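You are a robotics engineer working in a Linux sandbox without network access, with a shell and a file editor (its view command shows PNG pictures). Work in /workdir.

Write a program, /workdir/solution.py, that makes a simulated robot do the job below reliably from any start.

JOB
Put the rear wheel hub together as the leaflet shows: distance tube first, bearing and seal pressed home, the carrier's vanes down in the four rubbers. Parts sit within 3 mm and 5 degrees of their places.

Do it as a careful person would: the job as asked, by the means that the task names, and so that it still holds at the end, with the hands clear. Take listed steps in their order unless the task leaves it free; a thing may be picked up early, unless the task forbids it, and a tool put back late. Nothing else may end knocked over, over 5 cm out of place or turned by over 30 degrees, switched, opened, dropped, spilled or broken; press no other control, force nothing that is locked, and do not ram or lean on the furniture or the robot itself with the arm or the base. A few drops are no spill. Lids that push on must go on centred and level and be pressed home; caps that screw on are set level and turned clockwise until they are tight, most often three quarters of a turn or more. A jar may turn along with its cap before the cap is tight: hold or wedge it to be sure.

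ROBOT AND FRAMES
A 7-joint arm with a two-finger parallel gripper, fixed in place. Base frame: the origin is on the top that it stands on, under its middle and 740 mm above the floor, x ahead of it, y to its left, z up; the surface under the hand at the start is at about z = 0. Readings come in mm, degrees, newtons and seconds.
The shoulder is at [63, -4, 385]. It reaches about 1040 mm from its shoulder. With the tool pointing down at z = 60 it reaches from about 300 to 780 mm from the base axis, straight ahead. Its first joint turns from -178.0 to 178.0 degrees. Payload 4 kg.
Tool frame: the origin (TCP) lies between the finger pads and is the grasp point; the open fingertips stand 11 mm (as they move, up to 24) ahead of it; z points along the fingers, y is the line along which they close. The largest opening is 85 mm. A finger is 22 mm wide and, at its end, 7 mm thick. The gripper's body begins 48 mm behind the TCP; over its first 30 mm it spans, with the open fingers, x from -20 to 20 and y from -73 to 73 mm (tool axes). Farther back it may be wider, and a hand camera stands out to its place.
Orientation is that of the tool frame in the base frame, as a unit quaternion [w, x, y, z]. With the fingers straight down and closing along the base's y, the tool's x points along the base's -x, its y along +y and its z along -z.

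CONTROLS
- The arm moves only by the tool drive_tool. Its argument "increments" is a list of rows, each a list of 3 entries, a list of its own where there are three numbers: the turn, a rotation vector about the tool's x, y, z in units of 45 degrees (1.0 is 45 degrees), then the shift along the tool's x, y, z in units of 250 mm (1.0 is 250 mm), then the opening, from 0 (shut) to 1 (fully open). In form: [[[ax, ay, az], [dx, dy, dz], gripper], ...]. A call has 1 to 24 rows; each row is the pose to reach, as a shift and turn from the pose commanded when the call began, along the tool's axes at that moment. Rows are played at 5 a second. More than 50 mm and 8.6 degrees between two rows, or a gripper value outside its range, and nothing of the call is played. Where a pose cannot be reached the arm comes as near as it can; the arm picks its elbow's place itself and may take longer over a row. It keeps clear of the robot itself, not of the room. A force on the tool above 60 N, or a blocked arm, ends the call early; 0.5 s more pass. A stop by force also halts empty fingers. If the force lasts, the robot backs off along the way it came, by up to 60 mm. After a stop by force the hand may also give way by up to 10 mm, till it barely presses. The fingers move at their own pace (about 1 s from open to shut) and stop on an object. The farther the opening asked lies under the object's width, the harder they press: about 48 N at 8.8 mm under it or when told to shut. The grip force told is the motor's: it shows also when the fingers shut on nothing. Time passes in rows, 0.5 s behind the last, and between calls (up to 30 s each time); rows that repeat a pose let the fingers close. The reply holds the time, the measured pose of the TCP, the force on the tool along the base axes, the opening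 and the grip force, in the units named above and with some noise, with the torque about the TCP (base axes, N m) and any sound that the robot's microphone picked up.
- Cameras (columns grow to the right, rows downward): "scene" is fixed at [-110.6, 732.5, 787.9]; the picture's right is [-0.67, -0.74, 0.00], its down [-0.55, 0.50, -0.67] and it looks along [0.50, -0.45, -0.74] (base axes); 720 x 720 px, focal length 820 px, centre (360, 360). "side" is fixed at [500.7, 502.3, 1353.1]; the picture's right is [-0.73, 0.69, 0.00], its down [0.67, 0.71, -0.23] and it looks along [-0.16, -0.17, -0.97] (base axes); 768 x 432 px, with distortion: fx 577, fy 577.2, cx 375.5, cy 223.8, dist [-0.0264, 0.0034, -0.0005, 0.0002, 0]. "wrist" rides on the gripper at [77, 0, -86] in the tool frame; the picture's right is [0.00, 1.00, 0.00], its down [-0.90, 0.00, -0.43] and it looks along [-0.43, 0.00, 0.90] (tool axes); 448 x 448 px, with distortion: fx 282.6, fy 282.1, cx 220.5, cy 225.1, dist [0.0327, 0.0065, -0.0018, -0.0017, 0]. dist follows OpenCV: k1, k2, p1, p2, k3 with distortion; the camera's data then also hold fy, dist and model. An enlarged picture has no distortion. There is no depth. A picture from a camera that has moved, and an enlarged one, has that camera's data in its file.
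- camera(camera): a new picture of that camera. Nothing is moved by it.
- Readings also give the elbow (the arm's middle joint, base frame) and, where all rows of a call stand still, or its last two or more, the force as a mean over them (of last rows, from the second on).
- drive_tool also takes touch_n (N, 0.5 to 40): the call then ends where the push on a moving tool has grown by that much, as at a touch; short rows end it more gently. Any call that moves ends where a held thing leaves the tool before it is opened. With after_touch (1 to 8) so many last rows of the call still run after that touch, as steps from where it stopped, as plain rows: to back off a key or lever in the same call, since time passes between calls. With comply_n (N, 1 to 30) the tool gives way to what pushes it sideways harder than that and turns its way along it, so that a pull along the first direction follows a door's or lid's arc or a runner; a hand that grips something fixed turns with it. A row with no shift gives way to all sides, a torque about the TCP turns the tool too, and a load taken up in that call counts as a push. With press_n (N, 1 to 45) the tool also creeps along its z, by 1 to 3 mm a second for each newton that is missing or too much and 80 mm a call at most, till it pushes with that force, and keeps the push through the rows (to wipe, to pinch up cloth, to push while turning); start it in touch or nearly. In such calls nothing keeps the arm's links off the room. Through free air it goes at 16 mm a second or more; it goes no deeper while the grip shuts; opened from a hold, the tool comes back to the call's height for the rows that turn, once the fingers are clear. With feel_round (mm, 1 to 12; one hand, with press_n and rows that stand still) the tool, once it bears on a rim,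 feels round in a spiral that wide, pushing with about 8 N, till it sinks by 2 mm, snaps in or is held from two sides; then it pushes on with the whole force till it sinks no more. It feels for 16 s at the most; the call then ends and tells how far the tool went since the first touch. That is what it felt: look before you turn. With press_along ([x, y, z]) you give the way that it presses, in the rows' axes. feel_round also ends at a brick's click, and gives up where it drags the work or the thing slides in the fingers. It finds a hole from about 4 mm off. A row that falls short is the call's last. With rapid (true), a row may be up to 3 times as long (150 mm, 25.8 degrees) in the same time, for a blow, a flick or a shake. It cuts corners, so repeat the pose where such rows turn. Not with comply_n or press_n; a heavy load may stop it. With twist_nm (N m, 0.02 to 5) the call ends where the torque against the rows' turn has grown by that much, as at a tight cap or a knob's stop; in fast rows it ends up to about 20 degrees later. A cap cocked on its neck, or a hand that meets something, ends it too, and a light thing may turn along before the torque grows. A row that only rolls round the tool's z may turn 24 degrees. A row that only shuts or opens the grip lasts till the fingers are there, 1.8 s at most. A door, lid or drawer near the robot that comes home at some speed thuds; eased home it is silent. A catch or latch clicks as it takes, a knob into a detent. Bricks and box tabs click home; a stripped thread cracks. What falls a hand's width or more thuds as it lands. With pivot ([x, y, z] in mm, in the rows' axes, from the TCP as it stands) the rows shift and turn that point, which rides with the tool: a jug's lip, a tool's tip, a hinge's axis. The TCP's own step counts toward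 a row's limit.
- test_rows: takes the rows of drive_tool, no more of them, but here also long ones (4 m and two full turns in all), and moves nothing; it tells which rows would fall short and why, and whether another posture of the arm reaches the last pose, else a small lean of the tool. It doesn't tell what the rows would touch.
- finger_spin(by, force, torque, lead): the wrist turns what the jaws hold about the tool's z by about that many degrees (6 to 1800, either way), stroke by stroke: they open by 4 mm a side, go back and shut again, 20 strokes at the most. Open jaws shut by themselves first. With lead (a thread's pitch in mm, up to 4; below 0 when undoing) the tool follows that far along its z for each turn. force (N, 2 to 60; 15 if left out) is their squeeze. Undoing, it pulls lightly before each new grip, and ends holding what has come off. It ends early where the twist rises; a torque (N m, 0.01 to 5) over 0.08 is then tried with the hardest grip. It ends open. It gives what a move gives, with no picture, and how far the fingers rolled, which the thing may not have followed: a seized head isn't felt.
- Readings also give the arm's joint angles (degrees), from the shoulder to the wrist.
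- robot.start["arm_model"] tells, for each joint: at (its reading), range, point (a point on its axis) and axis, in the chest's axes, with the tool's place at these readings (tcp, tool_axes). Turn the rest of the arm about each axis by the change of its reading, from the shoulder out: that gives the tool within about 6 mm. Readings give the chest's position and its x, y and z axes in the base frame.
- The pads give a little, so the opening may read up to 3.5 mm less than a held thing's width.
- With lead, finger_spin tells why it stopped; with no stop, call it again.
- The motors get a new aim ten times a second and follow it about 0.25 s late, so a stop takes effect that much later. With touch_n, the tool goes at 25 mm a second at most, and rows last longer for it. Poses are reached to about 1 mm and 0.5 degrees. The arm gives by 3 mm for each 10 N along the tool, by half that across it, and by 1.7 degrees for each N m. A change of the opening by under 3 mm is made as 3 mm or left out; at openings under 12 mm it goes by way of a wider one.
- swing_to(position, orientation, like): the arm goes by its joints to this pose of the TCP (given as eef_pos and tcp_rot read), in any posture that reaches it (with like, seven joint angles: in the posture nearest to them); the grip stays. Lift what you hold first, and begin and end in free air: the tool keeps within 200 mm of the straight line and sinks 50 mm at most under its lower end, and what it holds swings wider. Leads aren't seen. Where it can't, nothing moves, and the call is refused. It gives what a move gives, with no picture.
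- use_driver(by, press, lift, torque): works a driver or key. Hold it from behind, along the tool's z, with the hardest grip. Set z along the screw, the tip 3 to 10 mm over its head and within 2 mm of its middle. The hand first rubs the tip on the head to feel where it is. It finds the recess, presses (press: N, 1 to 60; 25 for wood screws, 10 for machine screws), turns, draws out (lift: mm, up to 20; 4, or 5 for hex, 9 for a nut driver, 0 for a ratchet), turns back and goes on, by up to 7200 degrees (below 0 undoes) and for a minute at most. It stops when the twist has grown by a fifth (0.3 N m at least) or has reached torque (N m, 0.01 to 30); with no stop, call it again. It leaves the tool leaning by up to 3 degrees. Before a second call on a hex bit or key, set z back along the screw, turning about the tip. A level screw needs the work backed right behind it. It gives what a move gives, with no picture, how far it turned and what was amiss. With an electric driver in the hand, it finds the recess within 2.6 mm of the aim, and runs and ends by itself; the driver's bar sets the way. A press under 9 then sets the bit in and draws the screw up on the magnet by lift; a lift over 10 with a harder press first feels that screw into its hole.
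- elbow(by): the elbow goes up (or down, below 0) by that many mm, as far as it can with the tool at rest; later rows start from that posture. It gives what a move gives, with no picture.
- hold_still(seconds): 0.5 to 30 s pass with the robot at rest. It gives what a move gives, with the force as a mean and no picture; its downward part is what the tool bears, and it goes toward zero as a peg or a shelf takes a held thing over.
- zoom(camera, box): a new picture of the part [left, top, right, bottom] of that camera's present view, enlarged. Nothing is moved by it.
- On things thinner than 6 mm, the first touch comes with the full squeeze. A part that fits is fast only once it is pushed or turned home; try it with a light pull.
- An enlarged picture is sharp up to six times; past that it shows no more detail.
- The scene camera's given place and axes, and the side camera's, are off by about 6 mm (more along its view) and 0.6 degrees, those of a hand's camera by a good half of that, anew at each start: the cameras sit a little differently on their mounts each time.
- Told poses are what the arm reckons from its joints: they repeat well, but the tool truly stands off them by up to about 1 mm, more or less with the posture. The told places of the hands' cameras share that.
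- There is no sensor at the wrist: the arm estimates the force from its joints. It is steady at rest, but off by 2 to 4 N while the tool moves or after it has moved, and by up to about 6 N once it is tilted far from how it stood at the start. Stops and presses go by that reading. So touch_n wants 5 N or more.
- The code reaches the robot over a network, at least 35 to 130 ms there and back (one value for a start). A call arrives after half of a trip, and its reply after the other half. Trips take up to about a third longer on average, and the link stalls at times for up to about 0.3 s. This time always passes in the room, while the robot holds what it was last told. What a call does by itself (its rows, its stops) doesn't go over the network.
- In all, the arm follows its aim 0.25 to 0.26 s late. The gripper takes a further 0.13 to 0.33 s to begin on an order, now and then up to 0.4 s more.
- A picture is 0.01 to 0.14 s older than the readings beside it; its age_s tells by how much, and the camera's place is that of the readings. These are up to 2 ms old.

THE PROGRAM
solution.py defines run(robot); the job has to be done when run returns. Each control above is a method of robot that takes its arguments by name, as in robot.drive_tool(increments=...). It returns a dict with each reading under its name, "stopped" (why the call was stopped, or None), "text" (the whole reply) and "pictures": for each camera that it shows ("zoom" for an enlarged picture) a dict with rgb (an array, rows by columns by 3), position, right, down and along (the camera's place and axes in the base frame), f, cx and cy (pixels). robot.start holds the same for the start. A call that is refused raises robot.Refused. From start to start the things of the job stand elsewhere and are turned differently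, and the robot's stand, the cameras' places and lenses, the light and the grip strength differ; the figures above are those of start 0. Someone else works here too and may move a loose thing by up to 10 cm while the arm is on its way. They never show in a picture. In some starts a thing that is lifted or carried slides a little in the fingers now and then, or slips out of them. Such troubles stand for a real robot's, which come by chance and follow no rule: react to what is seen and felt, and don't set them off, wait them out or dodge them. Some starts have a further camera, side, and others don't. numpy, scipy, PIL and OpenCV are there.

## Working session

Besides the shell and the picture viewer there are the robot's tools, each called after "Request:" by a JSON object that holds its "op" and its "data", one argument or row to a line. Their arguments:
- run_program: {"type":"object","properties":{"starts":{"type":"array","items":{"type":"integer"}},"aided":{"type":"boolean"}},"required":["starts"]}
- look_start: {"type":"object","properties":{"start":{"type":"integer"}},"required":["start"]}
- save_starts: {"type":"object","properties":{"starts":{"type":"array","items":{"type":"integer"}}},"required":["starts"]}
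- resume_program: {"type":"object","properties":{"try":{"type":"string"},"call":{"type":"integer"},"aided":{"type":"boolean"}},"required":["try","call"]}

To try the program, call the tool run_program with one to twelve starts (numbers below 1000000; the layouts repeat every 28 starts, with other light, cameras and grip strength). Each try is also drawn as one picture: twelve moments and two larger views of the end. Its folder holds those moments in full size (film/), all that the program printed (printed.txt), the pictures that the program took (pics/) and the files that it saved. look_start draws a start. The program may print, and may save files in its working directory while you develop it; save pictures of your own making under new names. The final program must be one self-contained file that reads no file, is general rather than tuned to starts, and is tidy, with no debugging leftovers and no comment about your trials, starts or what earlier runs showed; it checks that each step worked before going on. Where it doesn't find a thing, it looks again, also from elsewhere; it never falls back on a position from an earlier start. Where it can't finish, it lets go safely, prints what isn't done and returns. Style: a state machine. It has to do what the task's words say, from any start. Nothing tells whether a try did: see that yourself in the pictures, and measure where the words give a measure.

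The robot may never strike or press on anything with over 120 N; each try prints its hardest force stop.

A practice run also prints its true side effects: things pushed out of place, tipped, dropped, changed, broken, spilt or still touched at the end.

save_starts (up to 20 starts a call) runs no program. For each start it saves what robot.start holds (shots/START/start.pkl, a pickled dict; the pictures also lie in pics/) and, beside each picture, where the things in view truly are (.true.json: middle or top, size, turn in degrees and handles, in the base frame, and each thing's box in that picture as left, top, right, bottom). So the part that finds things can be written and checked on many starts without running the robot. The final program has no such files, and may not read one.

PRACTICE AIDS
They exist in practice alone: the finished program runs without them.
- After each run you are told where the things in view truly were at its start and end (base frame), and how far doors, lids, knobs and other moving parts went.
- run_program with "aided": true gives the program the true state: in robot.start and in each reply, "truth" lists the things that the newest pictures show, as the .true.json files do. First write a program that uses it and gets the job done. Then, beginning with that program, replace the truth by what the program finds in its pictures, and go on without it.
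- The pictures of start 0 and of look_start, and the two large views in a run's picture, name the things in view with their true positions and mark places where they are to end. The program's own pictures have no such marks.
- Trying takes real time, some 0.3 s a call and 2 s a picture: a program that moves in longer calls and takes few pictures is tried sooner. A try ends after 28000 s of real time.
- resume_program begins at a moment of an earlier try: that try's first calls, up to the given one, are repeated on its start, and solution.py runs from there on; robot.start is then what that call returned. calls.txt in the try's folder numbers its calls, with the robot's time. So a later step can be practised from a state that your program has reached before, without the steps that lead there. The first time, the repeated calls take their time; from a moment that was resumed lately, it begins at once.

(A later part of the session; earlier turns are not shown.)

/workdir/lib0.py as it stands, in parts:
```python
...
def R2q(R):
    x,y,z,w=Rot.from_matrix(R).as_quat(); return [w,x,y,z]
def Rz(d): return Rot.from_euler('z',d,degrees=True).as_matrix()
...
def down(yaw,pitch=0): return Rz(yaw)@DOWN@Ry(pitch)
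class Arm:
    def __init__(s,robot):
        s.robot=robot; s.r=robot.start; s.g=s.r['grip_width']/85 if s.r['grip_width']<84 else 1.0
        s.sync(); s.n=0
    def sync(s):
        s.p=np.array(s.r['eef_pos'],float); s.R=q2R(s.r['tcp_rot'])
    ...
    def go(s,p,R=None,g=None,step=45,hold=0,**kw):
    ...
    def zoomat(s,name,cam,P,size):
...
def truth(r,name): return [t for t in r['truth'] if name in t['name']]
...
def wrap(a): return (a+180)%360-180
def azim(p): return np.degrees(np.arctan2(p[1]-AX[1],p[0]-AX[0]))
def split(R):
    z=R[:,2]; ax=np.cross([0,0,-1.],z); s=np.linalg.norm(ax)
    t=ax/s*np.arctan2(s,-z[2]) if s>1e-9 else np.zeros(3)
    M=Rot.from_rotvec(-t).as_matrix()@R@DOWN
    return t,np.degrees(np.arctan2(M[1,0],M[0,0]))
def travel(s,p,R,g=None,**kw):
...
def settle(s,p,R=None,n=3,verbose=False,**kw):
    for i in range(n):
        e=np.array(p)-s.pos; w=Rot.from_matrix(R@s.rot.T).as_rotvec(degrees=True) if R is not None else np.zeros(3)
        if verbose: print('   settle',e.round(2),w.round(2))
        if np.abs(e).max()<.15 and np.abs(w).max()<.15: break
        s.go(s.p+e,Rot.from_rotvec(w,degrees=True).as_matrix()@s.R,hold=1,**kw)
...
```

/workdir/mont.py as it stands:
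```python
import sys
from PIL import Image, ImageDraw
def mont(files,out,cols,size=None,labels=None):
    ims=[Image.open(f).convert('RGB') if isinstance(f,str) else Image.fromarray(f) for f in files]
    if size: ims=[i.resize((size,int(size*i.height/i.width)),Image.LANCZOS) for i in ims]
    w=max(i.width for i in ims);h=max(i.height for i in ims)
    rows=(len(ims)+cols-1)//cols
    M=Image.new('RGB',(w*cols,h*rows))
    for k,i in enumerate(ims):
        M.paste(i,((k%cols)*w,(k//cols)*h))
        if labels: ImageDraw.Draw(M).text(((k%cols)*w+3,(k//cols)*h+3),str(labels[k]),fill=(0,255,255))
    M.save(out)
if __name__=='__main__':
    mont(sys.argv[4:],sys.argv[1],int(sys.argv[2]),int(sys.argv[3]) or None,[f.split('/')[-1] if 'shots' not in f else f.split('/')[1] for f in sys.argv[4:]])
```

View /workdir/t/a.png

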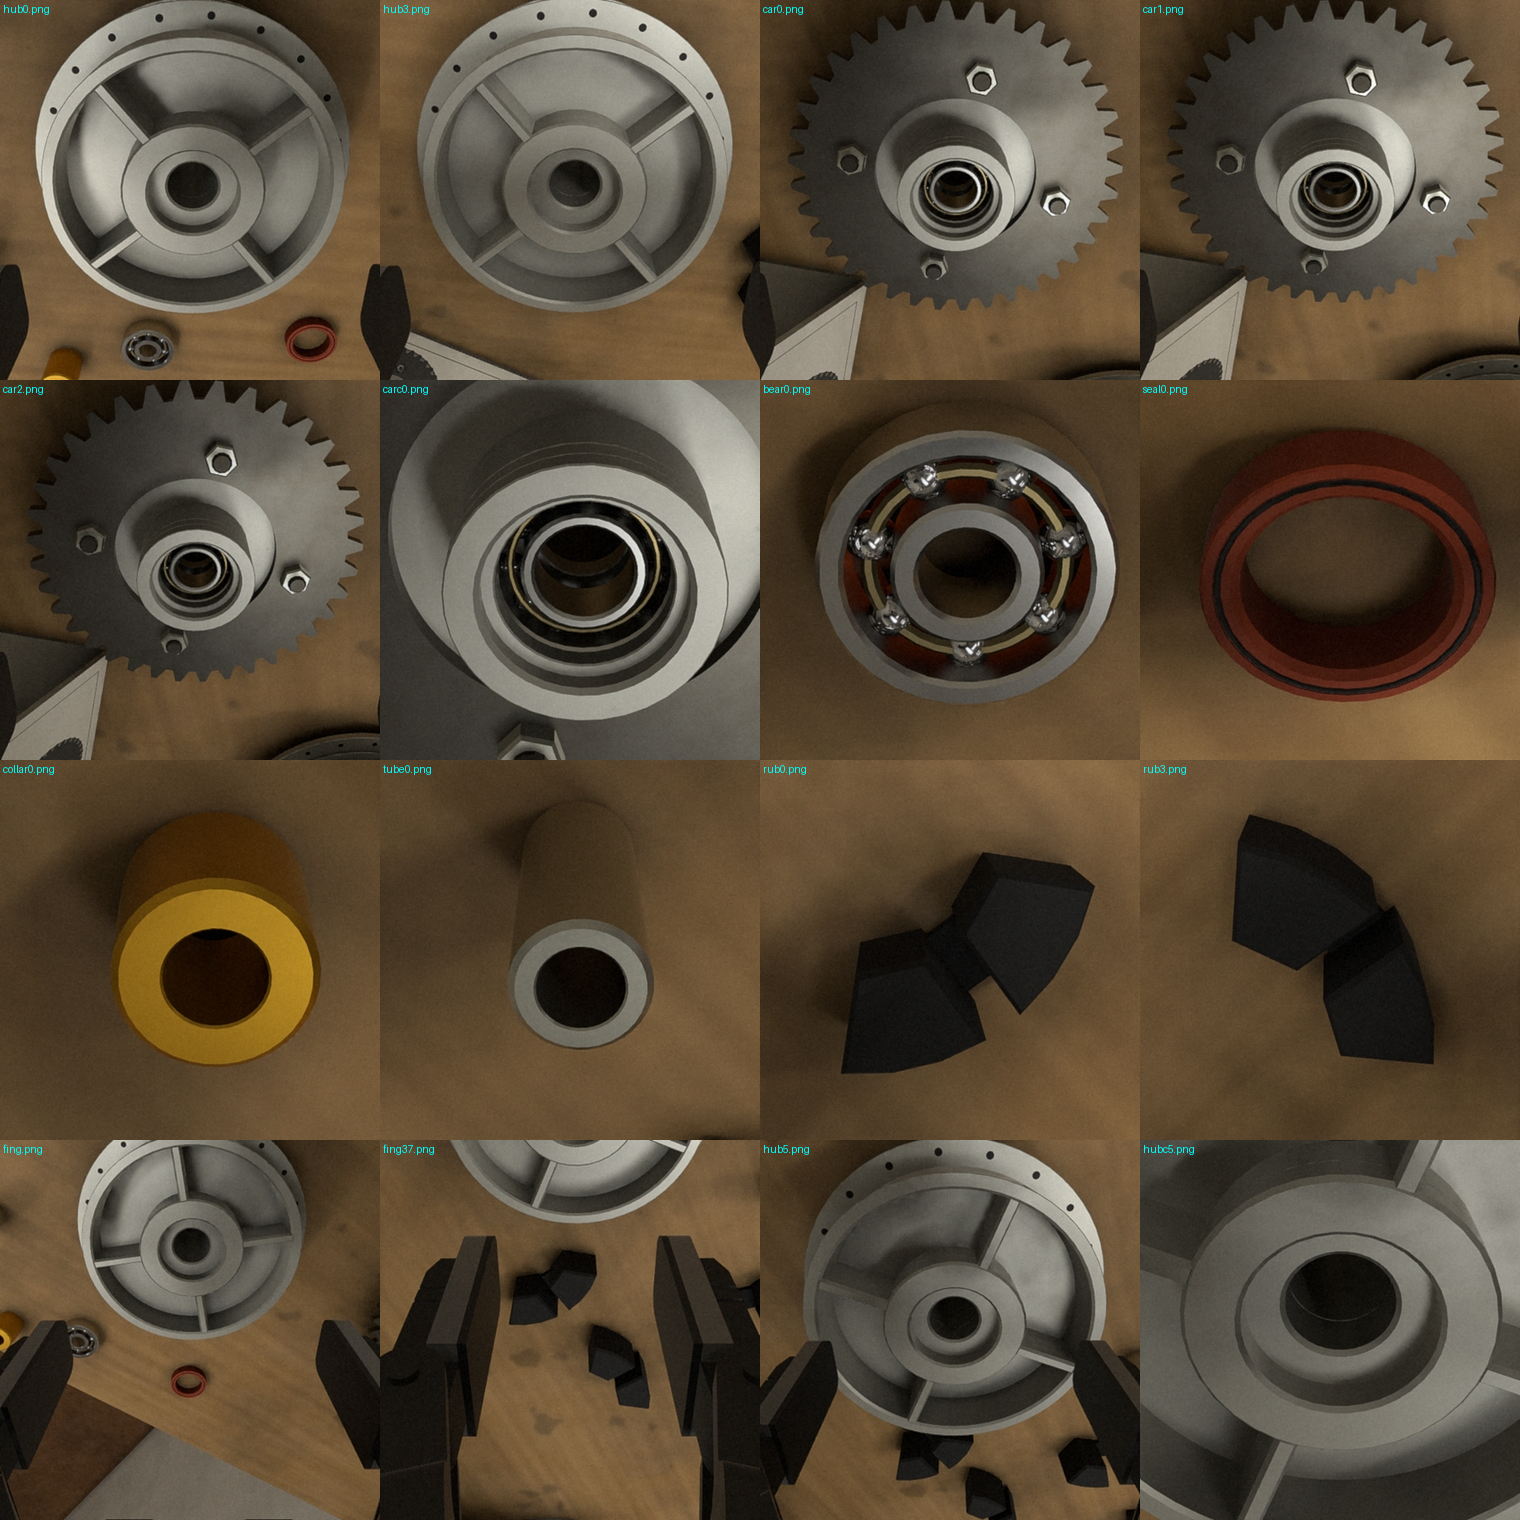

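```bash
cd /workdir; cat > e4.py <<'E'
def tip(w): return 23.6-12.6*((max(w,10)-10)/75)**2
def st(a,tag,name=None):
    r=a.r; s=''
    if name:
        T=a.robot.camera(camera='scene')['truth']+a.robot.camera(camera='wrist')['truth']
        s=str({(tuple(t['centre']),t['yaw'],t.get('tilt')) for t in T if name in t['name']})
    t=r['text']; k=t.find("joints allow"); 
    print(tag,'t',r['clock'],r['eef_pos'],'F',r['ft_force'],'w',r['grip_width'],r['grip_force'],r['stopped'],t[k:].split('\n',1)[-1][:160].replace('\n','|') if '\n' in t[k:] else '',s)
def pick(a,c,top,w,depth,yaw,g=0,name=''):
    R=down(yaw); z=top-depth+tip(w)
    a.travel(np.r_[a.p[:2],190],a.R); a.travel(np.r_[c[:2],190],R,g=w+16); a.travel(np.r_[c[:2],z+25],R); a.settle(np.r_[c[:2],z+25],R,2)
    a.go(a.p-[0,0,25],step=10,hold=1); a.go(a.p,g=g,hold=2); st(a,'gripped')
    a.go(a.p+[0,0,30],step=15); a.zoomat(name+'held','wrist',a.pos-[0,0,20],70)
    a.travel(np.r_[a.p[:2],190],R); st(a,'up')
def run(robot):
    a=Arm(robot); T=lambda n:[np.array(t['centre']+[t['yaw']]) for t in truth(robot.start,n)]
    H=T('hub')[0]; az=azim(H); a.go(a.p+[0,0,30])
    c=T('tube')[0]; pick(a,c,55,20,9,azim(c)+180,name='tube')
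    R=down(az+180); a.travel(np.r_[H[:2],190],R); p=np.r_[H[:2],82+46+tip(20)]; a.travel(p,R); a.settle(p,R); a.zoomat('tube1','wrist',np.r_[H[:2],95],100)
    a.go(np.r_[a.p[:2],79+tip(20)],step=5,touch_n=8); st(a,'in'); a.go(a.p,g=30,hold=2); st(a,'rel'); a.go(a.p+[0,0,40],g=60); a.zoomat('tube2','wrist',np.r_[H[:2],78],80); st(a,'done','tube')
    c=T('bearing')[0]; pick(a,c,12,37,7,azim(c)+180,name='bear')
    a.travel(np.r_[H[:2],190],R); p=np.r_[H[:2],82+5+tip(37)]; a.travel(p,R); a.settle(p,R); a.zoomat('bear1','wrist',np.r_[H[:2],85],80)
    a.go(np.r_[a.p[:2],78.5+tip(37)],step=2,touch_n=12); st(a,'in'); a.zoomat('bear2','wrist',np.r_[H[:2],85],80); a.go(a.p,g=47,hold=2); st(a,'rel'); a.go(a.p+[0,0,25]); a.zoomat('bear3','wrist',np.r_[H[:2],80],80); st(a,'rel','bearing')
    a.go(a.p,g=24); a.go(np.r_[a.p[:2],80+tip(24)],step=3,touch_n=6); st(a,'touch')
    for f in (15,25,35,45):
        a.go(a.p,hold=10,press_n=f); st(a,'press%d'%f)
    a.zoomat('bear4','wrist',np.r_[H[:2],80],80); a.go(a.p+[0,0,30]);  a.zoomat('bear5','wrist',np.r_[H[:2],80],80); st(a,'done','bearing')
    for k,c in enumerate(T('rubber')):
        y=c[3]; y+=180*(abs(wrap(y+90-azim(c)+180))>90)
        pick(a,c[:2]+Rz(c[3])[:2,0]*3,28,24,10,y+90,name='rub%d'%k)
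        pk=H[3]+90*k; yy=pk+(y-c[3])+90; R=down(yy); P=H[:2]+Rz(pk)[:2,0]*42.8
        if abs(wrap(yy-az+180))>165: print('spin limit'); 
        a.travel(np.r_[P,190],R); p=np.r_[P,82+18+tip(24)]; a.travel(p,R); a.settle(p,R); a.zoomat('rub%da'%k,'wrist',np.r_[P,90],120)
        a.go(np.r_[a.p[:2],78.5+tip(24)],step=2,touch_n=12); st(a,'in'); a.zoomat('rub%db'%k,'wrist',np.r_[P,80],120); a.go(a.p,g=32,hold=2); a.go(a.p+[0,0,25]); st(a,'rel','rubber')
        a.go(a.p,g=0); a.go(np.r_[a.p[:2],84+tip(0)],step=3,touch_n=6); st(a,'touch'); a.go(a.p,hold=8,press_n=25); st(a,'press'); a.go(a.p+[0,0,40],g=60); a.zoomat('rub%dc'%k,'wrist',np.r_[P,80],120)
    st(a,'rubbers','rubber')
E
cat lib0.py e4.py > solution.py
```

```text
(no output)
```

Request:
{"op": "run_program", "data": {
  "starts": [8],
  "aided": true
}}

```text
start 8: the program ran to its end; ended at 200 s after 170 calls; force stops 0; side effects: none; picture: runs/008_start8/film.png
truly, at the start (base frame, mm): rear wheel hub middle [509.0, 175.0, 39.0], turned 45.0 degrees; long distance tube middle [486.0, 21.0, 28.0], turned -31.0 degrees; sprocket carrier middle [626.0, 379.0, 27.0], turned -69.0 degrees; gold axle collar middle [585.0, -4.0, 13.0], turned 84.0 degrees; black damper rubber middle [363.0, 135.0, 14.0], turned -124.0 degrees; black damper rubber middle [325.0, -112.0, 14.0], turned -7.0 degrees; black damper rubber middle [401.0, -3.0, 14.0], turned -142.0 degrees; black damper rubber middle [313.0, 60.0, 14.0], turned -33.0 degrees; wheel bearing middle [608.0, 56.0, 6.0], turned 32.0 degrees; brown dust seal middle [677.0, 146.0, 5.0], turned 172.0 degrees; leaflet middle [306.0, 390.0, 133.0], turned 21.0 degrees
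truly, at the end (base frame, mm): rear wheel hub middle [509.0, 174.0, 39.0], turned 45.0 degrees; long distance tube middle [510.0, 174.0, 42.0], turned -13.0 degrees; sprocket carrier middle [626.0, 379.0, 27.0], turned -69.0 degrees; gold axle collar middle [585.0, -4.0, 13.0], turned 84.0 degrees; black damper rubber middle [538.0, 203.0, 72.0], turned 45.0 degrees; black damper rubber middle [481.0, 203.0, 72.0], turned 135.0 degrees; black damper rubber middle [481.0, 146.0, 72.0], turned -135.0 degrees; black damper rubber middle [538.0, 147.0, 72.0], turned -45.0 degrees; wheel bearing middle [509.0, 174.0, 76.0], turned 45.0 degrees; brown dust seal middle [677.0, 146.0, 5.0], turned 172.0 degrees; leaflet middle [306.0, 390.0, 133.0], turned 21.0 degrees
asked; the commanded pose now lies on the row's line, as far along as the tool got chest position: [-0.0, 0.0, 384.7]|chest axes: [[1.0, 0.0, 0.0], [0.0, 1.0, 0.0], [0.0, 0.0, 1.0]]|stopped in row 6: the force on the tool changed by as much as 
press t 167.0 [478.8, 144.0, 109.1] F [-4.6, -1.5, 25.3] w 0.0 37.6 None chest position: [-0.1, 0.0, 384.7]|chest axes: [[1.0, 0.0, 0.0003], [0.0, 1.0, 0.0001], [-0.0003, -0.0001, 1.0]] 
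SHORT t 169.3 pos [478.3, 143.8, 180.5] cmd [478.8 144.  190. ] F [-1.7, 0.9, 4.2] T [0.01, -0.26, 0.09] w 60.1 0.0 q [-14.7, 48.1, -54.4, 104.1, -131.8, -54.1, 73.8] None 
gripped t 178.6 [315.6, 58.6, 41.0] F [0.5, -0.3, 2.9] w 25.3 48.1 None chest position: [-0.0, 0.0, 384.7]|chest axes: [[1.0, 0.0, 0.0], [0.0, 1.0, 0.0], [0.0, 0.0, 1.0]] 
up t 180.8 [316.2, 58.7, 191.2] F [-0.7, -0.4, 1.0] w 25.3 47.8 None chest position: [-0.0, 0.0, 384.7]|chest axes: [[1.0, 0.0, 0.0], [0.0, 1.0, 0.0], [0.0, 0.0, 1.0]] 
in t 189.4 [538.9, 143.8, 108.9] F [0.4, 2.3, -5.1] w 25.3 48.0 stopped in row 11: the force on the tool changed by as much as was asked; the commanded pose now lies on the row's line, as far along as the tool got chest position: [-0.0, 0.0, 384.7]|chest axes: [[1.0, 0.0, -0.0001], [0.0, 1.0, 0.0], [0.0001, 0.0, 1.0]]|stopped in row 11: the force on the tool changed by as 
rel t 192.3 [539.2, 144.5, 136.8] F [-1.8, 0.8, 0.3] w 31.9 0.1 None chest position: [-0.0, 0.0, 384.7]|chest axes: [[1.0, 0.0, 0.0], [0.0, 1.0, 0.0], [0.0, 0.0, 1.0]] {((481.0, 146.0, 72.0), -135.0, 0), ((538.0, 146.0, 82.0), -45.0, 1), ((481.0, 203.0, 72.0), 135.0, 0), ((538.0, 203.0, 72.0), 45.0, 0)}
touch t 195.8 [539.3, 143.9, 119.7] F [-0.9, 4.0, 2.8] w 0.0 37.3 stopped in row 7: the force on the tool changed by as much as was asked; the commanded pose now lies on the row's line, as far along as the tool got chest position: [-0.0, 0.0, 384.7]|chest axes: [[1.0, 0.0, 0.0], [0.0, 1.0, 0.0], [0.0, 0.0, 1.0]]|stopped in row 7: the force on the tool changed by as much as 
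press t 198.1 [539.6, 144.8, 109.0] F [-6.3, -1.0, 24.0] w 0.0 38.0 None chest position: [-0.1, 0.0, 384.7]|chest axes: [[1.0, 0.0, 0.0004], [0.0, 1.0, 0.0001], [-0.0004, -0.0001, 1.0]] 
rubbers t 199.5 [539.4, 144.8, 137.3] F [-0.3, 1.1, 0.9] w 60.1 0.0 None chest position: [-0.0, 0.0, 384.7]|chest axes: [[1.0, 0.0, 0.0], [0.0, 1.0, 0.0], [0.0, 0.0, 1.0]] {((481.0, 146.0, 72.0), -135.0, 0), ((481.0, 203.0, 72.0), 135.0, 0), ((538.0, 147.0, 72.0), -45.0, 0), ((538.0, 203.0, 72.0), 45.0, 0)}
```

```bash
cd /workdir; R=runs/008_start8; sed -e 's/chest position.*\]\]//; s/the commanded pose now.*got//; s/|stopped in row.*\]*{/ {/; s/the force on the tool changed by as much as was asked/TOUCH/' $R/printed.txt | cut -c1-260; python3 mont.py t/a.png 5 300 $R/tubeheld.png $R/tube1.png $R/tube2.png $R/bearheld.png $R/bear[1-5].png $R/rub0held.png $R/rub0[abc].png $R/rub1[abc].png $R/rub3held.png $R/rub3[abc].png
```

```text
gripped t 14.3 [485.5, 20.8, 69.4] F [-0.5, 0.1, 0.5] w 20.0 48.1 None  
up t 16.9 [485.3, 21.0, 191.2] F [-1.0, 0.4, 0.2] w 20.0 48.1 None  
in t 24.8 [508.5, 174.6, 102.8] F [0.8, -0.1, 0.0] w 20.0 47.6 None  
rel t 26.3 [508.4, 175.3, 102.5] F [0.7, -0.5, -0.8] w 29.9 0.0 None  
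done t 27.6 [508.8, 175.5, 142.7] F [0.1, 2.7, 1.0] w 60.1 0.1 None  {((510.0, 174.0, 42.0), -13.0, 0)}
gripped t 36.6 [608.0, 55.8, 26.3] F [1.8, -1.2, 1.6] w 36.7 46.1 None  
up t 39.1 [608.0, 56.1, 191.2] F [-1.7, 2.8, 1.9] w 36.7 45.9 None  
in t 46.0 [509.2, 174.6, 101.0] F [1.1, 0.6, 1.2] w 36.7 46.0 None  
rel t 47.7 [509.0, 175.0, 100.9] F [0.1, 1.5, 1.8] w 46.9 0.0 None  
rel t 48.6 [508.7, 175.7, 125.6] F [1.2, 1.9, 2.0] w 46.9 0.1 None  {((509.0, 174.0, 77.0), 46.0, 0)}
touch t 52.5 [509.4, 175.5, 107.0] F [2.6, 2.2, 3.1] w 24.0 0.0 stopped in row 8: TOUCH;  |stopped in row 8: the force on the tool changed by as much as 
press15 t 55.2 [509.5, 175.4, 106.8] F [-0.3, 1.6, 16.2] w 24.0 0.6 None  
press25 t 57.9 [509.3, 175.4, 106.0] F [-4.3, -0.5, 24.9] w 24.0 1.8 None |heard: snap 
press35 t 60.7 [509.4, 175.3, 105.9] F [-7.4, -2.0, 34.7] w 24.4 2.7 None  
press45 t 63.4 [509.5, 175.2, 105.9] F [-10.3, -3.4, 44.9] w 24.9 4.5 None  
done t 64.3 [508.8, 175.0, 114.2] F [0.4, 2.6, 1.0] w 24.0 0.0 None  {((509.0, 175.0, 76.0), 46.0, 0)}
SHORT t 65.6 pos [508.8, 175.3, 168.6] cmd [509.5 175.2 190. ] F [0.5, 1.9, 0.5] T [-0.15, 0.1, 0.19] w 24.0 0.1 q [29.8, 39.9, 13.4, 97.8, -12.4, 43.8, 10.9] None 
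gripped t 73.8 [360.9, 132.2, 41.4] F [-0.5, 0.9, 0.1] w 25.3 47.3 None  
up t 76.4 [361.6, 132.7, 190.9] F [-0.3, -0.2, 1.7] w 25.3 47.9 None  
in t 87.8 [538.8, 205.6, 115.7] F [-0.1, 2.1, 2.9] w 25.3 48.2 stopped in row 8: TOUCH;  |stopped in row 8: the force on the tool changed by as much as 
rel t 90.3 [538.9, 205.6, 140.7] F [0.1, 2.1, 1.9] w 31.9 0.0 None  {((537.0, 204.0, 88.0), 46.0, 1), ((325.0, -112.0, 14.0), -7.0, 0), ((401.0, -3.0, 14.0), -142.0, 0), ((313.0, 60.0, 14.0), -33.0, 0)}
touch t 94.1 [539.6, 204.7, 123.9] F [-0.6, 1.1, -0.3] w 0.0 37.6 stopped in row 9: TOUCH;  |stopped in row 9: the force on the tool changed by as much as 
press t 96.4 [539.3, 205.1, 109.0] F [-6.9, -1.7, 26.3] w 0.0 37.9 None  
SHORT t 98.7 pos [539.3, 205.3, 177.8] cmd [539.3 205.1 190. ] F [-0.4, 1.1, 1.8] T [-0.01, -0.03, 0.1] w 59.6 0.2 q [13.6, 44.0, -15.8, 88.1, 14.3, 50.0, 100.5] None 
gripped t 112.0 [327.9, -112.5, 40.8] F [-2.1, 1.2, 1.8] w 25.3 48.5 None  
up t 115.2 [327.5, -112.7, 190.6] F [0.5, 2.0, 1.8] w 25.3 48.8 None  
in t 126.2 [479.5, 204.9, 104.2] F [-0.8, 1.8, 8.0] w 25.3 47.2 None  
rel t 129.1 [479.5, 205.6, 127.2] F [0.0, 2.1, 2.9] w 31.9 0.0 None  {((538.0, 203.0, 72.0), 46.0, 0), ((401.0, -3.0, 14.0), -142.0, 0), ((313.0, 60.0, 14.0), -33.0, 0), ((481.0, 203.0, 77.0), 135.0, 1)}
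touch t 132.5 [479.8, 204.5, 114.1] F [0.5, 0.9, 0.8] w 0.0 37.2 stopped in row 7: TOUCH;  |stopped in row 7: the force on the tool changed by as much as 
press t 134.8 [479.5, 205.3, 108.8] F [-5.5, -3.7, 24.6] w 0.0 38.2 None  
SHORT t 137.2 pos [478.9, 205.0, 179.6] cmd [479.5 205.3 190. ] F [1.0, 2.7, -0.8] T [-0.2, 0.05, 0.01] w 60.1 0.0 q [-11.7, 60.0, -70.1, 99.1, -118.7, -68.1, 148.3] None 
gripped t 146.7 [398.6, -4.4, 40.6] F [0.8, 1.4, 1.3] w 25.3 48.1 None  
up t 149.2 [398.5, -4.1, 190.5] F [-1.0, 1.1, -0.7] w 25.3 47.4 None  
in t 158.7 [478.9, 144.8, 106.4] F [-2.1, 2.0, 9.9] w 25.3 47.6 None  
rel t 161.5 [479.0, 143.4, 126.9] F [1.3, 1.5, 0.4] w 31.9 0.1 None  {((538.0, 203.0, 72.0), 46.0, 0), ((481.0, 203.0, 72.0), 135.0, 0), ((481.0, 146.0, 80.0), -135.0, 0), ((313.0, 60.0, 14.0), -33.0, 0)}
touch t 164.7 [478.4, 143.7, 117.2] F [1.9, 0.3, 1.8] w 0.0 37.7 stopped in row 6: TOUCH;  |stopped in row 6: the force on the tool changed by as much as 
press t 167.0 [478.8, 144.0, 109.1] F [-4.6, -1.5, 25.3] w 0.0 37.6 None  
SHORT t 169.3 pos [478.3, 143.8, 180.5] cmd [478.8 144.  190. ] F [-1.7, 0.9, 4.2] T [0.01, -0.26, 0.09] w 60.1 0.0 q [-14.7, 48.1, -54.4, 104.1, -131.8, -54.1, 73.8] None 
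gripped t 178.6 [315.6, 58.6, 41.0] F [0.5, -0.3, 2.9] w 25.3 48.1 None  
up t 180.8 [316.2, 58.7, 191.2] F [-0.7, -0.4, 1.0] w 25.3 47.8 None  
in t 189.4 [538.9, 143.8, 108.9] F [0.4, 2.3, -5.1] w 25.3 48.0 stopped in row 11: TOUCH;  |stopped in row 11: the force on the tool changed by as 
rel t 192.3 [539.2, 144.5, 136.8] F [-1.8, 0.8, 0.3] w 31.9 0.1 None  {((481.0, 146.0, 72.0), -135.0, 0), ((538.0, 146.0, 82.0), -45.0, 1), ((481.0, 203.0, 72.0), 135.0, 0), ((538.0, 203.0, 72.0), 45.0, 0)}
touch t 195.8 [539.3, 143.9, 119.7] F [-0.9, 4.0, 2.8] w 0.0 37.3 stopped in row 7: TOUCH;  |stopped in row 7: the force on the tool changed by as much as 
press t 198.1 [539.6, 144.8, 109.0] F [-6.3, -1.0, 24.0] w 0.0 38.0 None  
rubbers t 199.5 [539.4, 144.8, 137.3] F [-0.3, 1.1, 0.9] w 60.1 0.0 None  {((481.0, 146.0, 72.0), -135.0, 0), ((481.0, 203.0, 72.0), 135.0, 0), ((538.0, 147.0, 72.0), -45.0, 0), ((538.0, 203.0, 72.0), 45.0, 0)}
```

View /workdir/t/a.png

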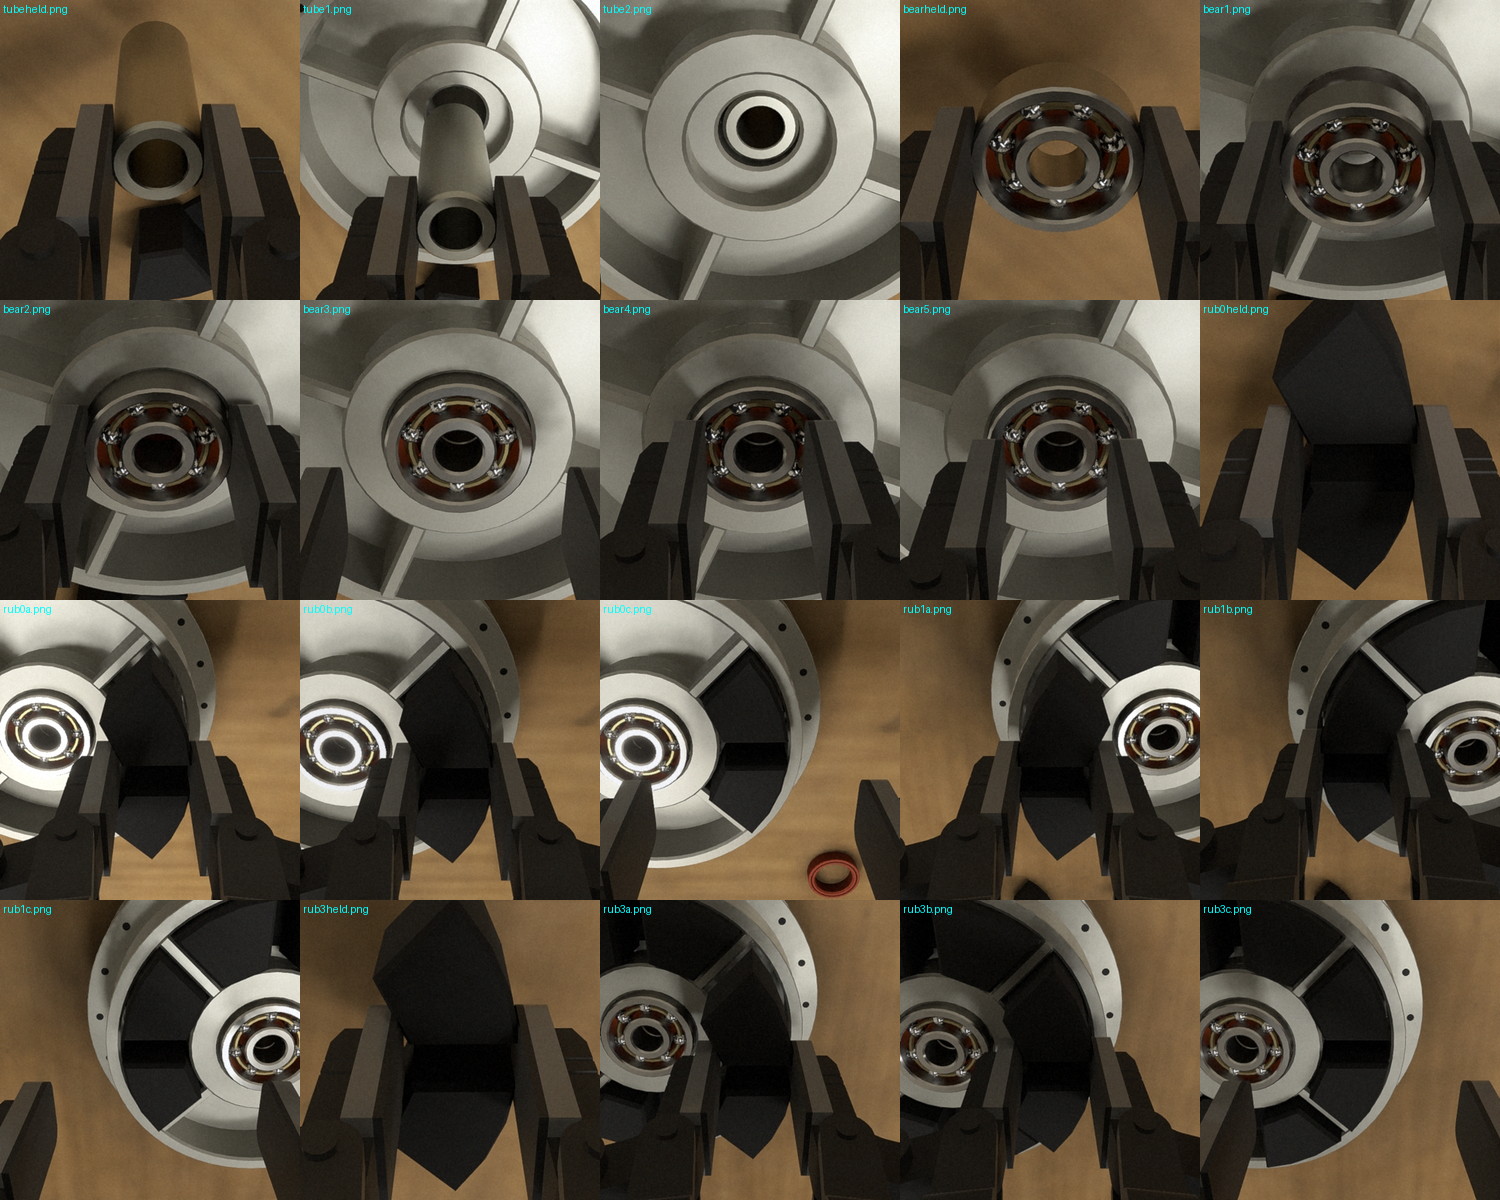

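```bash
cd /workdir; tail -3 runs/008_start8/calls.txt | cut -c1-200; cat > e5.py <<'E'
def tip(w): return 23.6-12.6*((max(w,10)-10)/75)**2
def st(a,tag,name=None):
    r=a.r; s=''
    if name:
        T=a.robot.camera(camera='scene')['truth']+a.robot.camera(camera='wrist')['truth']
        s=str({(tuple(t['centre']),t['yaw'],t.get('tilt')) for t in T if name in t['name']})
    t=r['text']; k=t.find("heard")
    print(tag,'t',r['clock'],r['eef_pos'],'F',r['ft_force'],'T',r['wrist_torque'],'w',r['grip_width'],r['grip_force'],str(r['stopped'])[:30],t[k:] if k>0 else '',s)
def swing(a,p,R):
    az=azim(p); t,y=split(R)
    a.r=a.robot.swing_to(position=list(map(float,p)),orientation=R2q(R),like=[az,30,0,90,0,60,wrap(y-az+180)]); a.sync(); print('swing',a.r['clock'],a.r['joint angles'],(a.pos-p).round(1))
def pick(a,c,top,w,depth,yaw,g=0,name='',h=200):
    R=down(yaw); z=top-depth+tip(w)
    a.go(np.r_[a.p[:2],220],g=w+16); swing(a,np.r_[c[:2],170],R);  a.travel(np.r_[c[:2],z+25],R); a.settle(np.r_[c[:2],z+25],R,2)
    a.go(a.p-[0,0,25],step=10,hold=1); a.go(a.p,g=g,hold=2); st(a,'gripped'); a.zoomat(name+'grip','wrist',a.pos-[0,0,20],w+40)
    a.go(a.p+[0,0,30],step=15,hold=2); a.zoomat(name+'held','wrist',a.pos-[0,0,20],w+40)
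    a.travel(np.r_[a.p[:2],h],R); st(a,'up')
def run(robot):
    a=Arm(robot); 
    H=np.array([509,174.5,78,45]); az=azim(H); a.go(a.p+[0,0,30])
    c=np.array([626,379,0,-69.]); pick(a,c,54,49,14,c[3]+45+180,name='car',h=220)
    for k in range(3):
        p=robot.camera(camera='scene')['pictures']['scene']; a.zoomat('under%d'%k,'scene',a.pos-[0,0,50],200); 
        a.travel(a.p+[-30,-30,0],Rz(15)@a.R)
    R=down(H[3]+45+90); a.travel(np.r_[H[:2],220],R); p=np.r_[H[:2],90+40+tip(49)]; a.travel(p,R); a.settle(p,R); a.zoomat('car1','wrist',np.r_[H[:2],115],180); a.zoomat('car1s','scene',np.r_[H[:2],95],200); st(a,'above','carrier')
    a.go(np.r_[a.p[:2],55+40+tip(49)],step=2,touch_n=12); st(a,'in','carrier'); a.zoomat('car2s','scene',np.r_[H[:2],95],200)
    for f in (15,25,35):
        a.go(a.p,hold=8,press_n=f); st(a,'press%d'%f,'carrier')
    a.zoomat('car3s','scene',np.r_[H[:2],95],200)
    a.go(a.p+[0,0,14]); st(a,'eased'); a.go(a.p,g=65,hold=2); a.go(a.p+[0,0,50]); a.sync(); st(a,'rel','carrier'); a.zoomat('car2','wrist',np.r_[H[:2],115],180)
    top=[t for t in robot.camera(camera='wrist')['truth'] if 'carrier' in t['name']][0]['centre'][2]+27
    c=np.array([677,146.]); pick(a,c,9,35,5.5,azim(c)+180,name='seal',g=32)
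    R=down(az+180); a.travel(np.r_[H[:2],200],R); p=np.r_[H[:2],top+4+3.5+tip(35)]; a.travel(p,R); a.settle(p,R); a.zoomat('seal1','wrist',np.r_[H[:2],top+5],80)
    a.go(np.r_[a.p[:2],top+.5+tip(35)],step=2,touch_n=12); st(a,'in'); a.zoomat('seal2','wrist',np.r_[H[:2],top],80); a.go(a.p,g=45,hold=2); a.go(a.p+[0,0,25]); a.zoomat('seal3','wrist',np.r_[H[:2],top],80); st(a,'rel','seal')
    a.go(a.p,g=22); a.go(np.r_[a.p[:2],top+2+tip(22)],step=3,touch_n=6); st(a,'touch')
    for f in (10,15,25,35):
        a.go(a.p,hold=8,press_n=f); st(a,'press%d'%f)
    a.go(a.p+[0,0,50]); a.sync(); a.zoomat('seal4','wrist',np.r_[H[:2],top],80); st(a,'done','seal')
    c=np.array([585,-4.]); pick(a,c,25,24.5,10,azim(c)+180,name='col')
    a.travel(np.r_[H[:2],200],R); p=np.r_[H[:2],top+3+4+15+tip(24)]; a.travel(p,R); a.settle(p,R); a.zoomat('col1','wrist',np.r_[H[:2],top+15],80)
    a.go(np.r_[a.p[:2],top+3.5+tip(24)],step=2,touch_n=12); st(a,'in'); a.go(a.p,g=36,hold=2); a.go(a.p+[0,0,25]); a.zoomat('col2','wrist',np.r_[H[:2],top+10],80); st(a,'rel','collar')
    a.go(a.p,g=0); a.go(np.r_[a.p[:2],top+10+tip(0)],step=3,touch_n=6); st(a,'touch'); a.go(a.p,hold=8,press_n=20); st(a,'press'); a.go(a.p+[0,0,60],g=70); a.sync();  a.zoomat('col3','wrist',np.r_[H[:2],top+10],80); st(a,'done','collar')
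E
cat lib0.py e5.py > solution.py
```

```text
168 199.6 s zoom
169 199.7 s camera
170 199.8 s camera
```

Request:
{"op": "resume_program", "data": {
  "try": "runs/008_start8",
  "call": 167,
  "aided": true
}}

```text
start 8: the program crashed; ended at 220 s after 8 calls; force stops 0; side effects: hub carrier is still touched; picture: runs/009_start8/film.png
truly, at the start (base frame, mm): rear wheel hub middle [509.0, 175.0, 39.0], turned 45.0 degrees; long distance tube middle [486.0, 21.0, 28.0], turned -31.0 degrees; sprocket carrier middle [626.0, 379.0, 27.0], turned -69.0 degrees; gold axle collar middle [585.0, -4.0, 13.0], turned 84.0 degrees; black damper rubber middle [363.0, 135.0, 14.0], turned -124.0 degrees; black damper rubber middle [325.0, -112.0, 14.0], turned -7.0 degrees; black damper rubber middle [401.0, -3.0, 14.0], turned -142.0 degrees; black damper rubber middle [313.0, 60.0, 14.0], turned -33.0 degrees; wheel bearing middle [608.0, 56.0, 6.0], turned 32.0 degrees; brown dust seal middle [677.0, 146.0, 5.0], turned 172.0 degrees; leaflet middle [306.0, 390.0, 133.0], turned 21.0 degrees
truly, at the end (base frame, mm): rear wheel hub middle [509.0, 174.0, 39.0], turned 45.0 degrees; long distance tube middle [510.0, 174.0, 42.0], turned -13.0 degrees; sprocket carrier middle [626.0, 379.0, 27.0], turned -69.0 degrees; gold axle collar middle [585.0, -4.0, 13.0], turned 84.0 degrees; black damper rubber middle [538.0, 203.0, 72.0], turned 45.0 degrees; black damper rubber middle [481.0, 203.0, 72.0], turned 135.0 degrees; black damper rubber middle [481.0, 146.0, 72.0], turned -135.0 degrees; black damper rubber middle [538.0, 147.0, 72.0], turned -45.0 degrees; wheel bearing middle [509.0, 174.0, 76.0], turned 45.0 degrees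; brown dust seal middle [677.0, 146.0, 5.0], turned 172.0 degrees; leaflet middle [306.0, 390.0, 133.0], turned 21.0 degrees
swing 213.6 [40.6, 64.6, 22.0, 43.2, -20.5, 74.6, -49.0] [ 0.  -0.4 -0.3]
gripped t 219.7 [625.9, 378.8, 60.2] F [-0.2, 1.8, 1.5] T [-0.21, 0.15, 0.03] w 48.0 47.5 None  
Traceback (most recent call last):
  File "solution.py", line 117, in run
    c=np.array([626,379,0,-69.]); pick(a,c,54,49,14,c[3]+45+180,name='car',h=220)
                                  ~~~~^^^^^^^^^^^^^^^^^^^^^^^^^^^^^^^^^^^^^^^^^^^
  File "solution.py", line 111, in pick
    a.go(a.p-[0,0,25],step=10,hold=1); a.go(a.p,g=g,hold=2); st(a,'gripped'); a.zoomat(name+'grip','wrist',a.pos-[0,0,20],w+40)
                                                                              ~~~~~~~~^^^^^^^^^^^^^^^^^^^^^^^^^^^^^^^^^^^^^^^^^
  File "solution.py", line 50, in zoomat
    c=s.robot.start['pictures'][cam]
      ~~~~~~~~~~~~~~~~~~~~~~~~~^^^^^
KeyError: 'wrist'
```

```bash
cd /workdir; sed -i 's/s.sync(); s.n=0/s.sync(); s.n=0; s.cams={c:robot.camera(camera=c)["pictures"][c] for c in ("wrist","scene")}/; s/c=s.robot.start\[.pictures.\]\[cam\]/c=s.cams[cam]/' lib0.py; cat lib0.py e5.py > solution.py
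```

```text
(no output)
```

Request:
{"op": "resume_program", "data": {
  "try": "runs/008_start8",
  "call": 167,
  "aided": true
}}

```text
start 8: the program ran to its end; ended at 316 s after 117 calls; force stops 0; side effects: none; picture: runs/010_start8/film.png
truly, at the start (base frame, mm): rear wheel hub middle [509.0, 175.0, 39.0], turned 45.0 degrees; long distance tube middle [486.0, 21.0, 28.0], turned -31.0 degrees; sprocket carrier middle [626.0, 379.0, 27.0], turned -69.0 degrees; gold axle collar middle [585.0, -4.0, 13.0], turned 84.0 degrees; black damper rubber middle [363.0, 135.0, 14.0], turned -124.0 degrees; black damper rubber middle [325.0, -112.0, 14.0], turned -7.0 degrees; black damper rubber middle [401.0, -3.0, 14.0], turned -142.0 degrees; black damper rubber middle [313.0, 60.0, 14.0], turned -33.0 degrees; wheel bearing middle [608.0, 56.0, 6.0], turned 32.0 degrees; brown dust seal middle [677.0, 146.0, 5.0], turned 172.0 degrees; leaflet middle [306.0, 390.0, 133.0], turned 21.0 degrees
truly, at the end (base frame, mm): rear wheel hub middle [509.0, 174.0, 39.0], turned 45.0 degrees; sprocket carrier middle [509.0, 174.0, 93.0], turned -45.0 degrees; gold axle collar middle [509.0, 175.0, 123.0], turned 105.0 degrees; black damper rubber middle [538.0, 203.0, 72.0], turned 45.0 degrees; black damper rubber middle [481.0, 146.0, 72.0], turned -135.0 degrees; black damper rubber middle [538.0, 146.0, 72.0], turned -45.0 degrees; brown dust seal middle [676.0, 147.0, 5.0], turned 172.0 degrees; leaflet middle [306.0, 390.0, 133.0], turned 21.0 degrees
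3] F [-3.4, -0.5, 8.0] T [0.09, -0.07, 0.3] w 48.0 46.5 None  {((509.0, 174.0, 93.0), -45.0, 0)}
press25 t 241.3 [509.6, 174.2, 125.6] F [-4.6, -0.4, 17.3] T [-0.2, -0.02, 0.31] w 48.0 46.8 None  {((510.0, 175.0, 93.0), -45.0, 0)}
press35 t 243.7 [511.0, 174.4, 122.4] F [-5.6, -0.9, 26.4] T [-0.29, 0.17, 0.31] w 48.0 47.3 None  {((510.0, 175.0, 93.0), -45.0, 0)}
eased t 244.9 [509.5, 174.2, 122.0] F [3.7, 4.0, -2.5] T [-0.4, 0.0, 0.25] w 48.0 47.1 None  
rel t 247.6 [508.9, 174.1, 172.1] F [-0.4, 0.1, 1.6] T [0.02, -0.01, 0.1] w 65.6 0.0 None  {((508.0, 174.0, 93.0), -45.0, 0)}
swing 251.6 [22.0, 57.5, 21.2, 59.7, -19.7, 66.0, 11.3] [ 0.5 -0.3 -0.3]
gripped t 257.9 [676.7, 146.6, 26.0] F [0.4, 2.1, 3.8] T [-0.17, -0.08, 0.11] w 31.7 0.5 None  
up t 260.9 [675.8, 146.8, 200.6] F [-0.2, 1.1, 2.0] T [-0.02, 0.07, 0.0] w 31.7 0.1 None  
in t 267.5 [509.7, 173.9, 143.2] F [-2.1, 2.0, 3.3] T [-0.14, -0.39, 0.12] w 31.7 0.2 None  
rel t 270.0 [508.6, 174.3, 167.6] F [-1.3, -0.2, 1.2] T [0.18, -0.17, 0.08] w 44.9 0.1 None  {((676.0, 147.0, 5.0), 172.0, 0)}
touch t 273.5 [508.9, 173.5, 145.1] F [0.9, 1.6, 0.7] T [-0.18, 0.18, 0.21] w 21.6 0.1 None  
press10 t 275.9 [509.6, 174.1, 143.8] F [-2.6, 0.3, 11.5] T [-0.3, 0.14, 0.15] w 21.6 0.3 None  
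press15 t 278.2 [509.6, 174.1, 143.7] F [-3.1, -0.1, 13.6] T [-0.3, 0.18, 0.16] w 21.6 0.1 None  
press25 t 280.6 [509.7, 173.9, 143.6] F [-6.9, -1.8, 25.5] T [-0.32, 0.19, 0.16] w 22.0 1.7 None  
press35 t 282.9 [509.7, 173.9, 143.4] F [-8.5, -3.4, 34.9] T [-0.36, 0.24, 0.16] w 22.4 2.4 None  
done t 283.8 [509.3, 174.1, 176.7] F [-0.3, 3.3, 0.5] T [-0.41, 0.05, 0.04] w 21.6 0.0 None  {((676.0, 147.0, 5.0), 172.0, 0)}
swing 287.6 [2.5, 43.7, 5.2, 88.2, -4.8, 48.4, 4.2] [-0.1 -0.5 -0.5]
gripped t 293.9 [585.5, -4.3, 39.0] F [-0.3, 2.9, 2.2] T [-0.31, 0.05, 0.11] w 24.9 47.9 None  
up t 296.7 [584.8, -4.8, 201.3] F [-1.3, 0.8, 1.2] T [-0.05, -0.26, 0.27] w 24.9 47.9 None  
in t 305.8 [509.6, 175.0, 148.8] F [1.1, 1.3, 3.1] T [-0.17, 0.05, 0.13] w 24.4 47.8 None  
rel t 308.1 [508.7, 174.6, 172.2] F [1.6, 1.8, 0.6] T [-0.3, 0.25, 0.02] w 36.3 0.2 None  {((509.0, 175.0, 123.0), 106.0, 0)}
touch t 311.7 [509.6, 174.5, 158.8] F [0.2, 2.1, 3.0] T [-0.33, 0.05, 0.14] w 0.0 38.7 stopped in row 7: the force on  
press t 314.1 [509.8, 174.8, 158.6] F [-4.9, 0.5, 20.1] T [-0.42, 0.2, 0.09] w 0.0 37.3 None  
done t 315.5 [508.7, 174.9, 208.9] F [-0.8, 2.1, 1.5] T [-0.23, -0.02, 0.06] w 70.4 0.0 None  {((509.0, 175.0, 123.0), 105.0, 0)}
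```

```bash
cd /workdir; R=runs/010_start8; head -8 $R/printed.txt | cut -c1-260; python3 mont.py t/a.png 4 380 $R/cargrip.png $R/carheld.png $R/under0.png $R/under2.png $R/car1.png $R/car1s.png $R/car2s.png $R/car3s.png $R/car2.png $R/sealgrip.png $R/sealheld.png $R/seal4.png $R/colheld.png $R/col1.png $R/col2.png $R/col3.png
```

```text
swing 213.3 [39.7, 64.6, 19.5, 42.6, -18.3, 74.8, -50.1] [ 0.3 -0.1 -0.3]
gripped t 219.3 [626.4, 378.8, 60.6] F [0.9, 1.6, 0.8] T [-0.13, 0.21, -0.03] w 48.0 47.3 None  
up t 222.4 [626.1, 379.4, 220.5] F [1.1, 1.6, -5.1] T [0.03, 0.1, 0.11] w 48.0 47.8 None  
above t 231.5 [508.8, 174.1, 150.2] F [-1.4, 1.2, -4.4] T [-0.04, -0.28, 0.03] w 48.0 47.0 None  {((508.0, 174.0, 117.0), -44.0, 1)}
in t 236.0 [508.8, 174.2, 126.7] F [-0.7, 1.3, -2.6] T [-0.2, 0.02, 0.24] w 48.0 47.5 stopped in row 17: the force o  {((509.0, 174.0, 93.0), -45.0, 0)}
press15 t 238.8 [509.2, 174.2, 126.3] F [-3.4, -0.5, 8.0] T [0.09, -0.07, 0.3] w 48.0 46.5 None  {((509.0, 174.0, 93.0), -45.0, 0)}
press25 t 241.3 [509.6, 174.2, 125.6] F [-4.6, -0.4, 17.3] T [-0.2, -0.02, 0.31] w 48.0 46.8 None  {((510.0, 175.0, 93.0), -45.0, 0)}
press35 t 243.7 [511.0, 174.4, 122.4] F [-5.6, -0.9, 26.4] T [-0.29, 0.17, 0.31] w 48.0 47.3 None  {((510.0, 175.0, 93.0), -45.0, 0)}
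```

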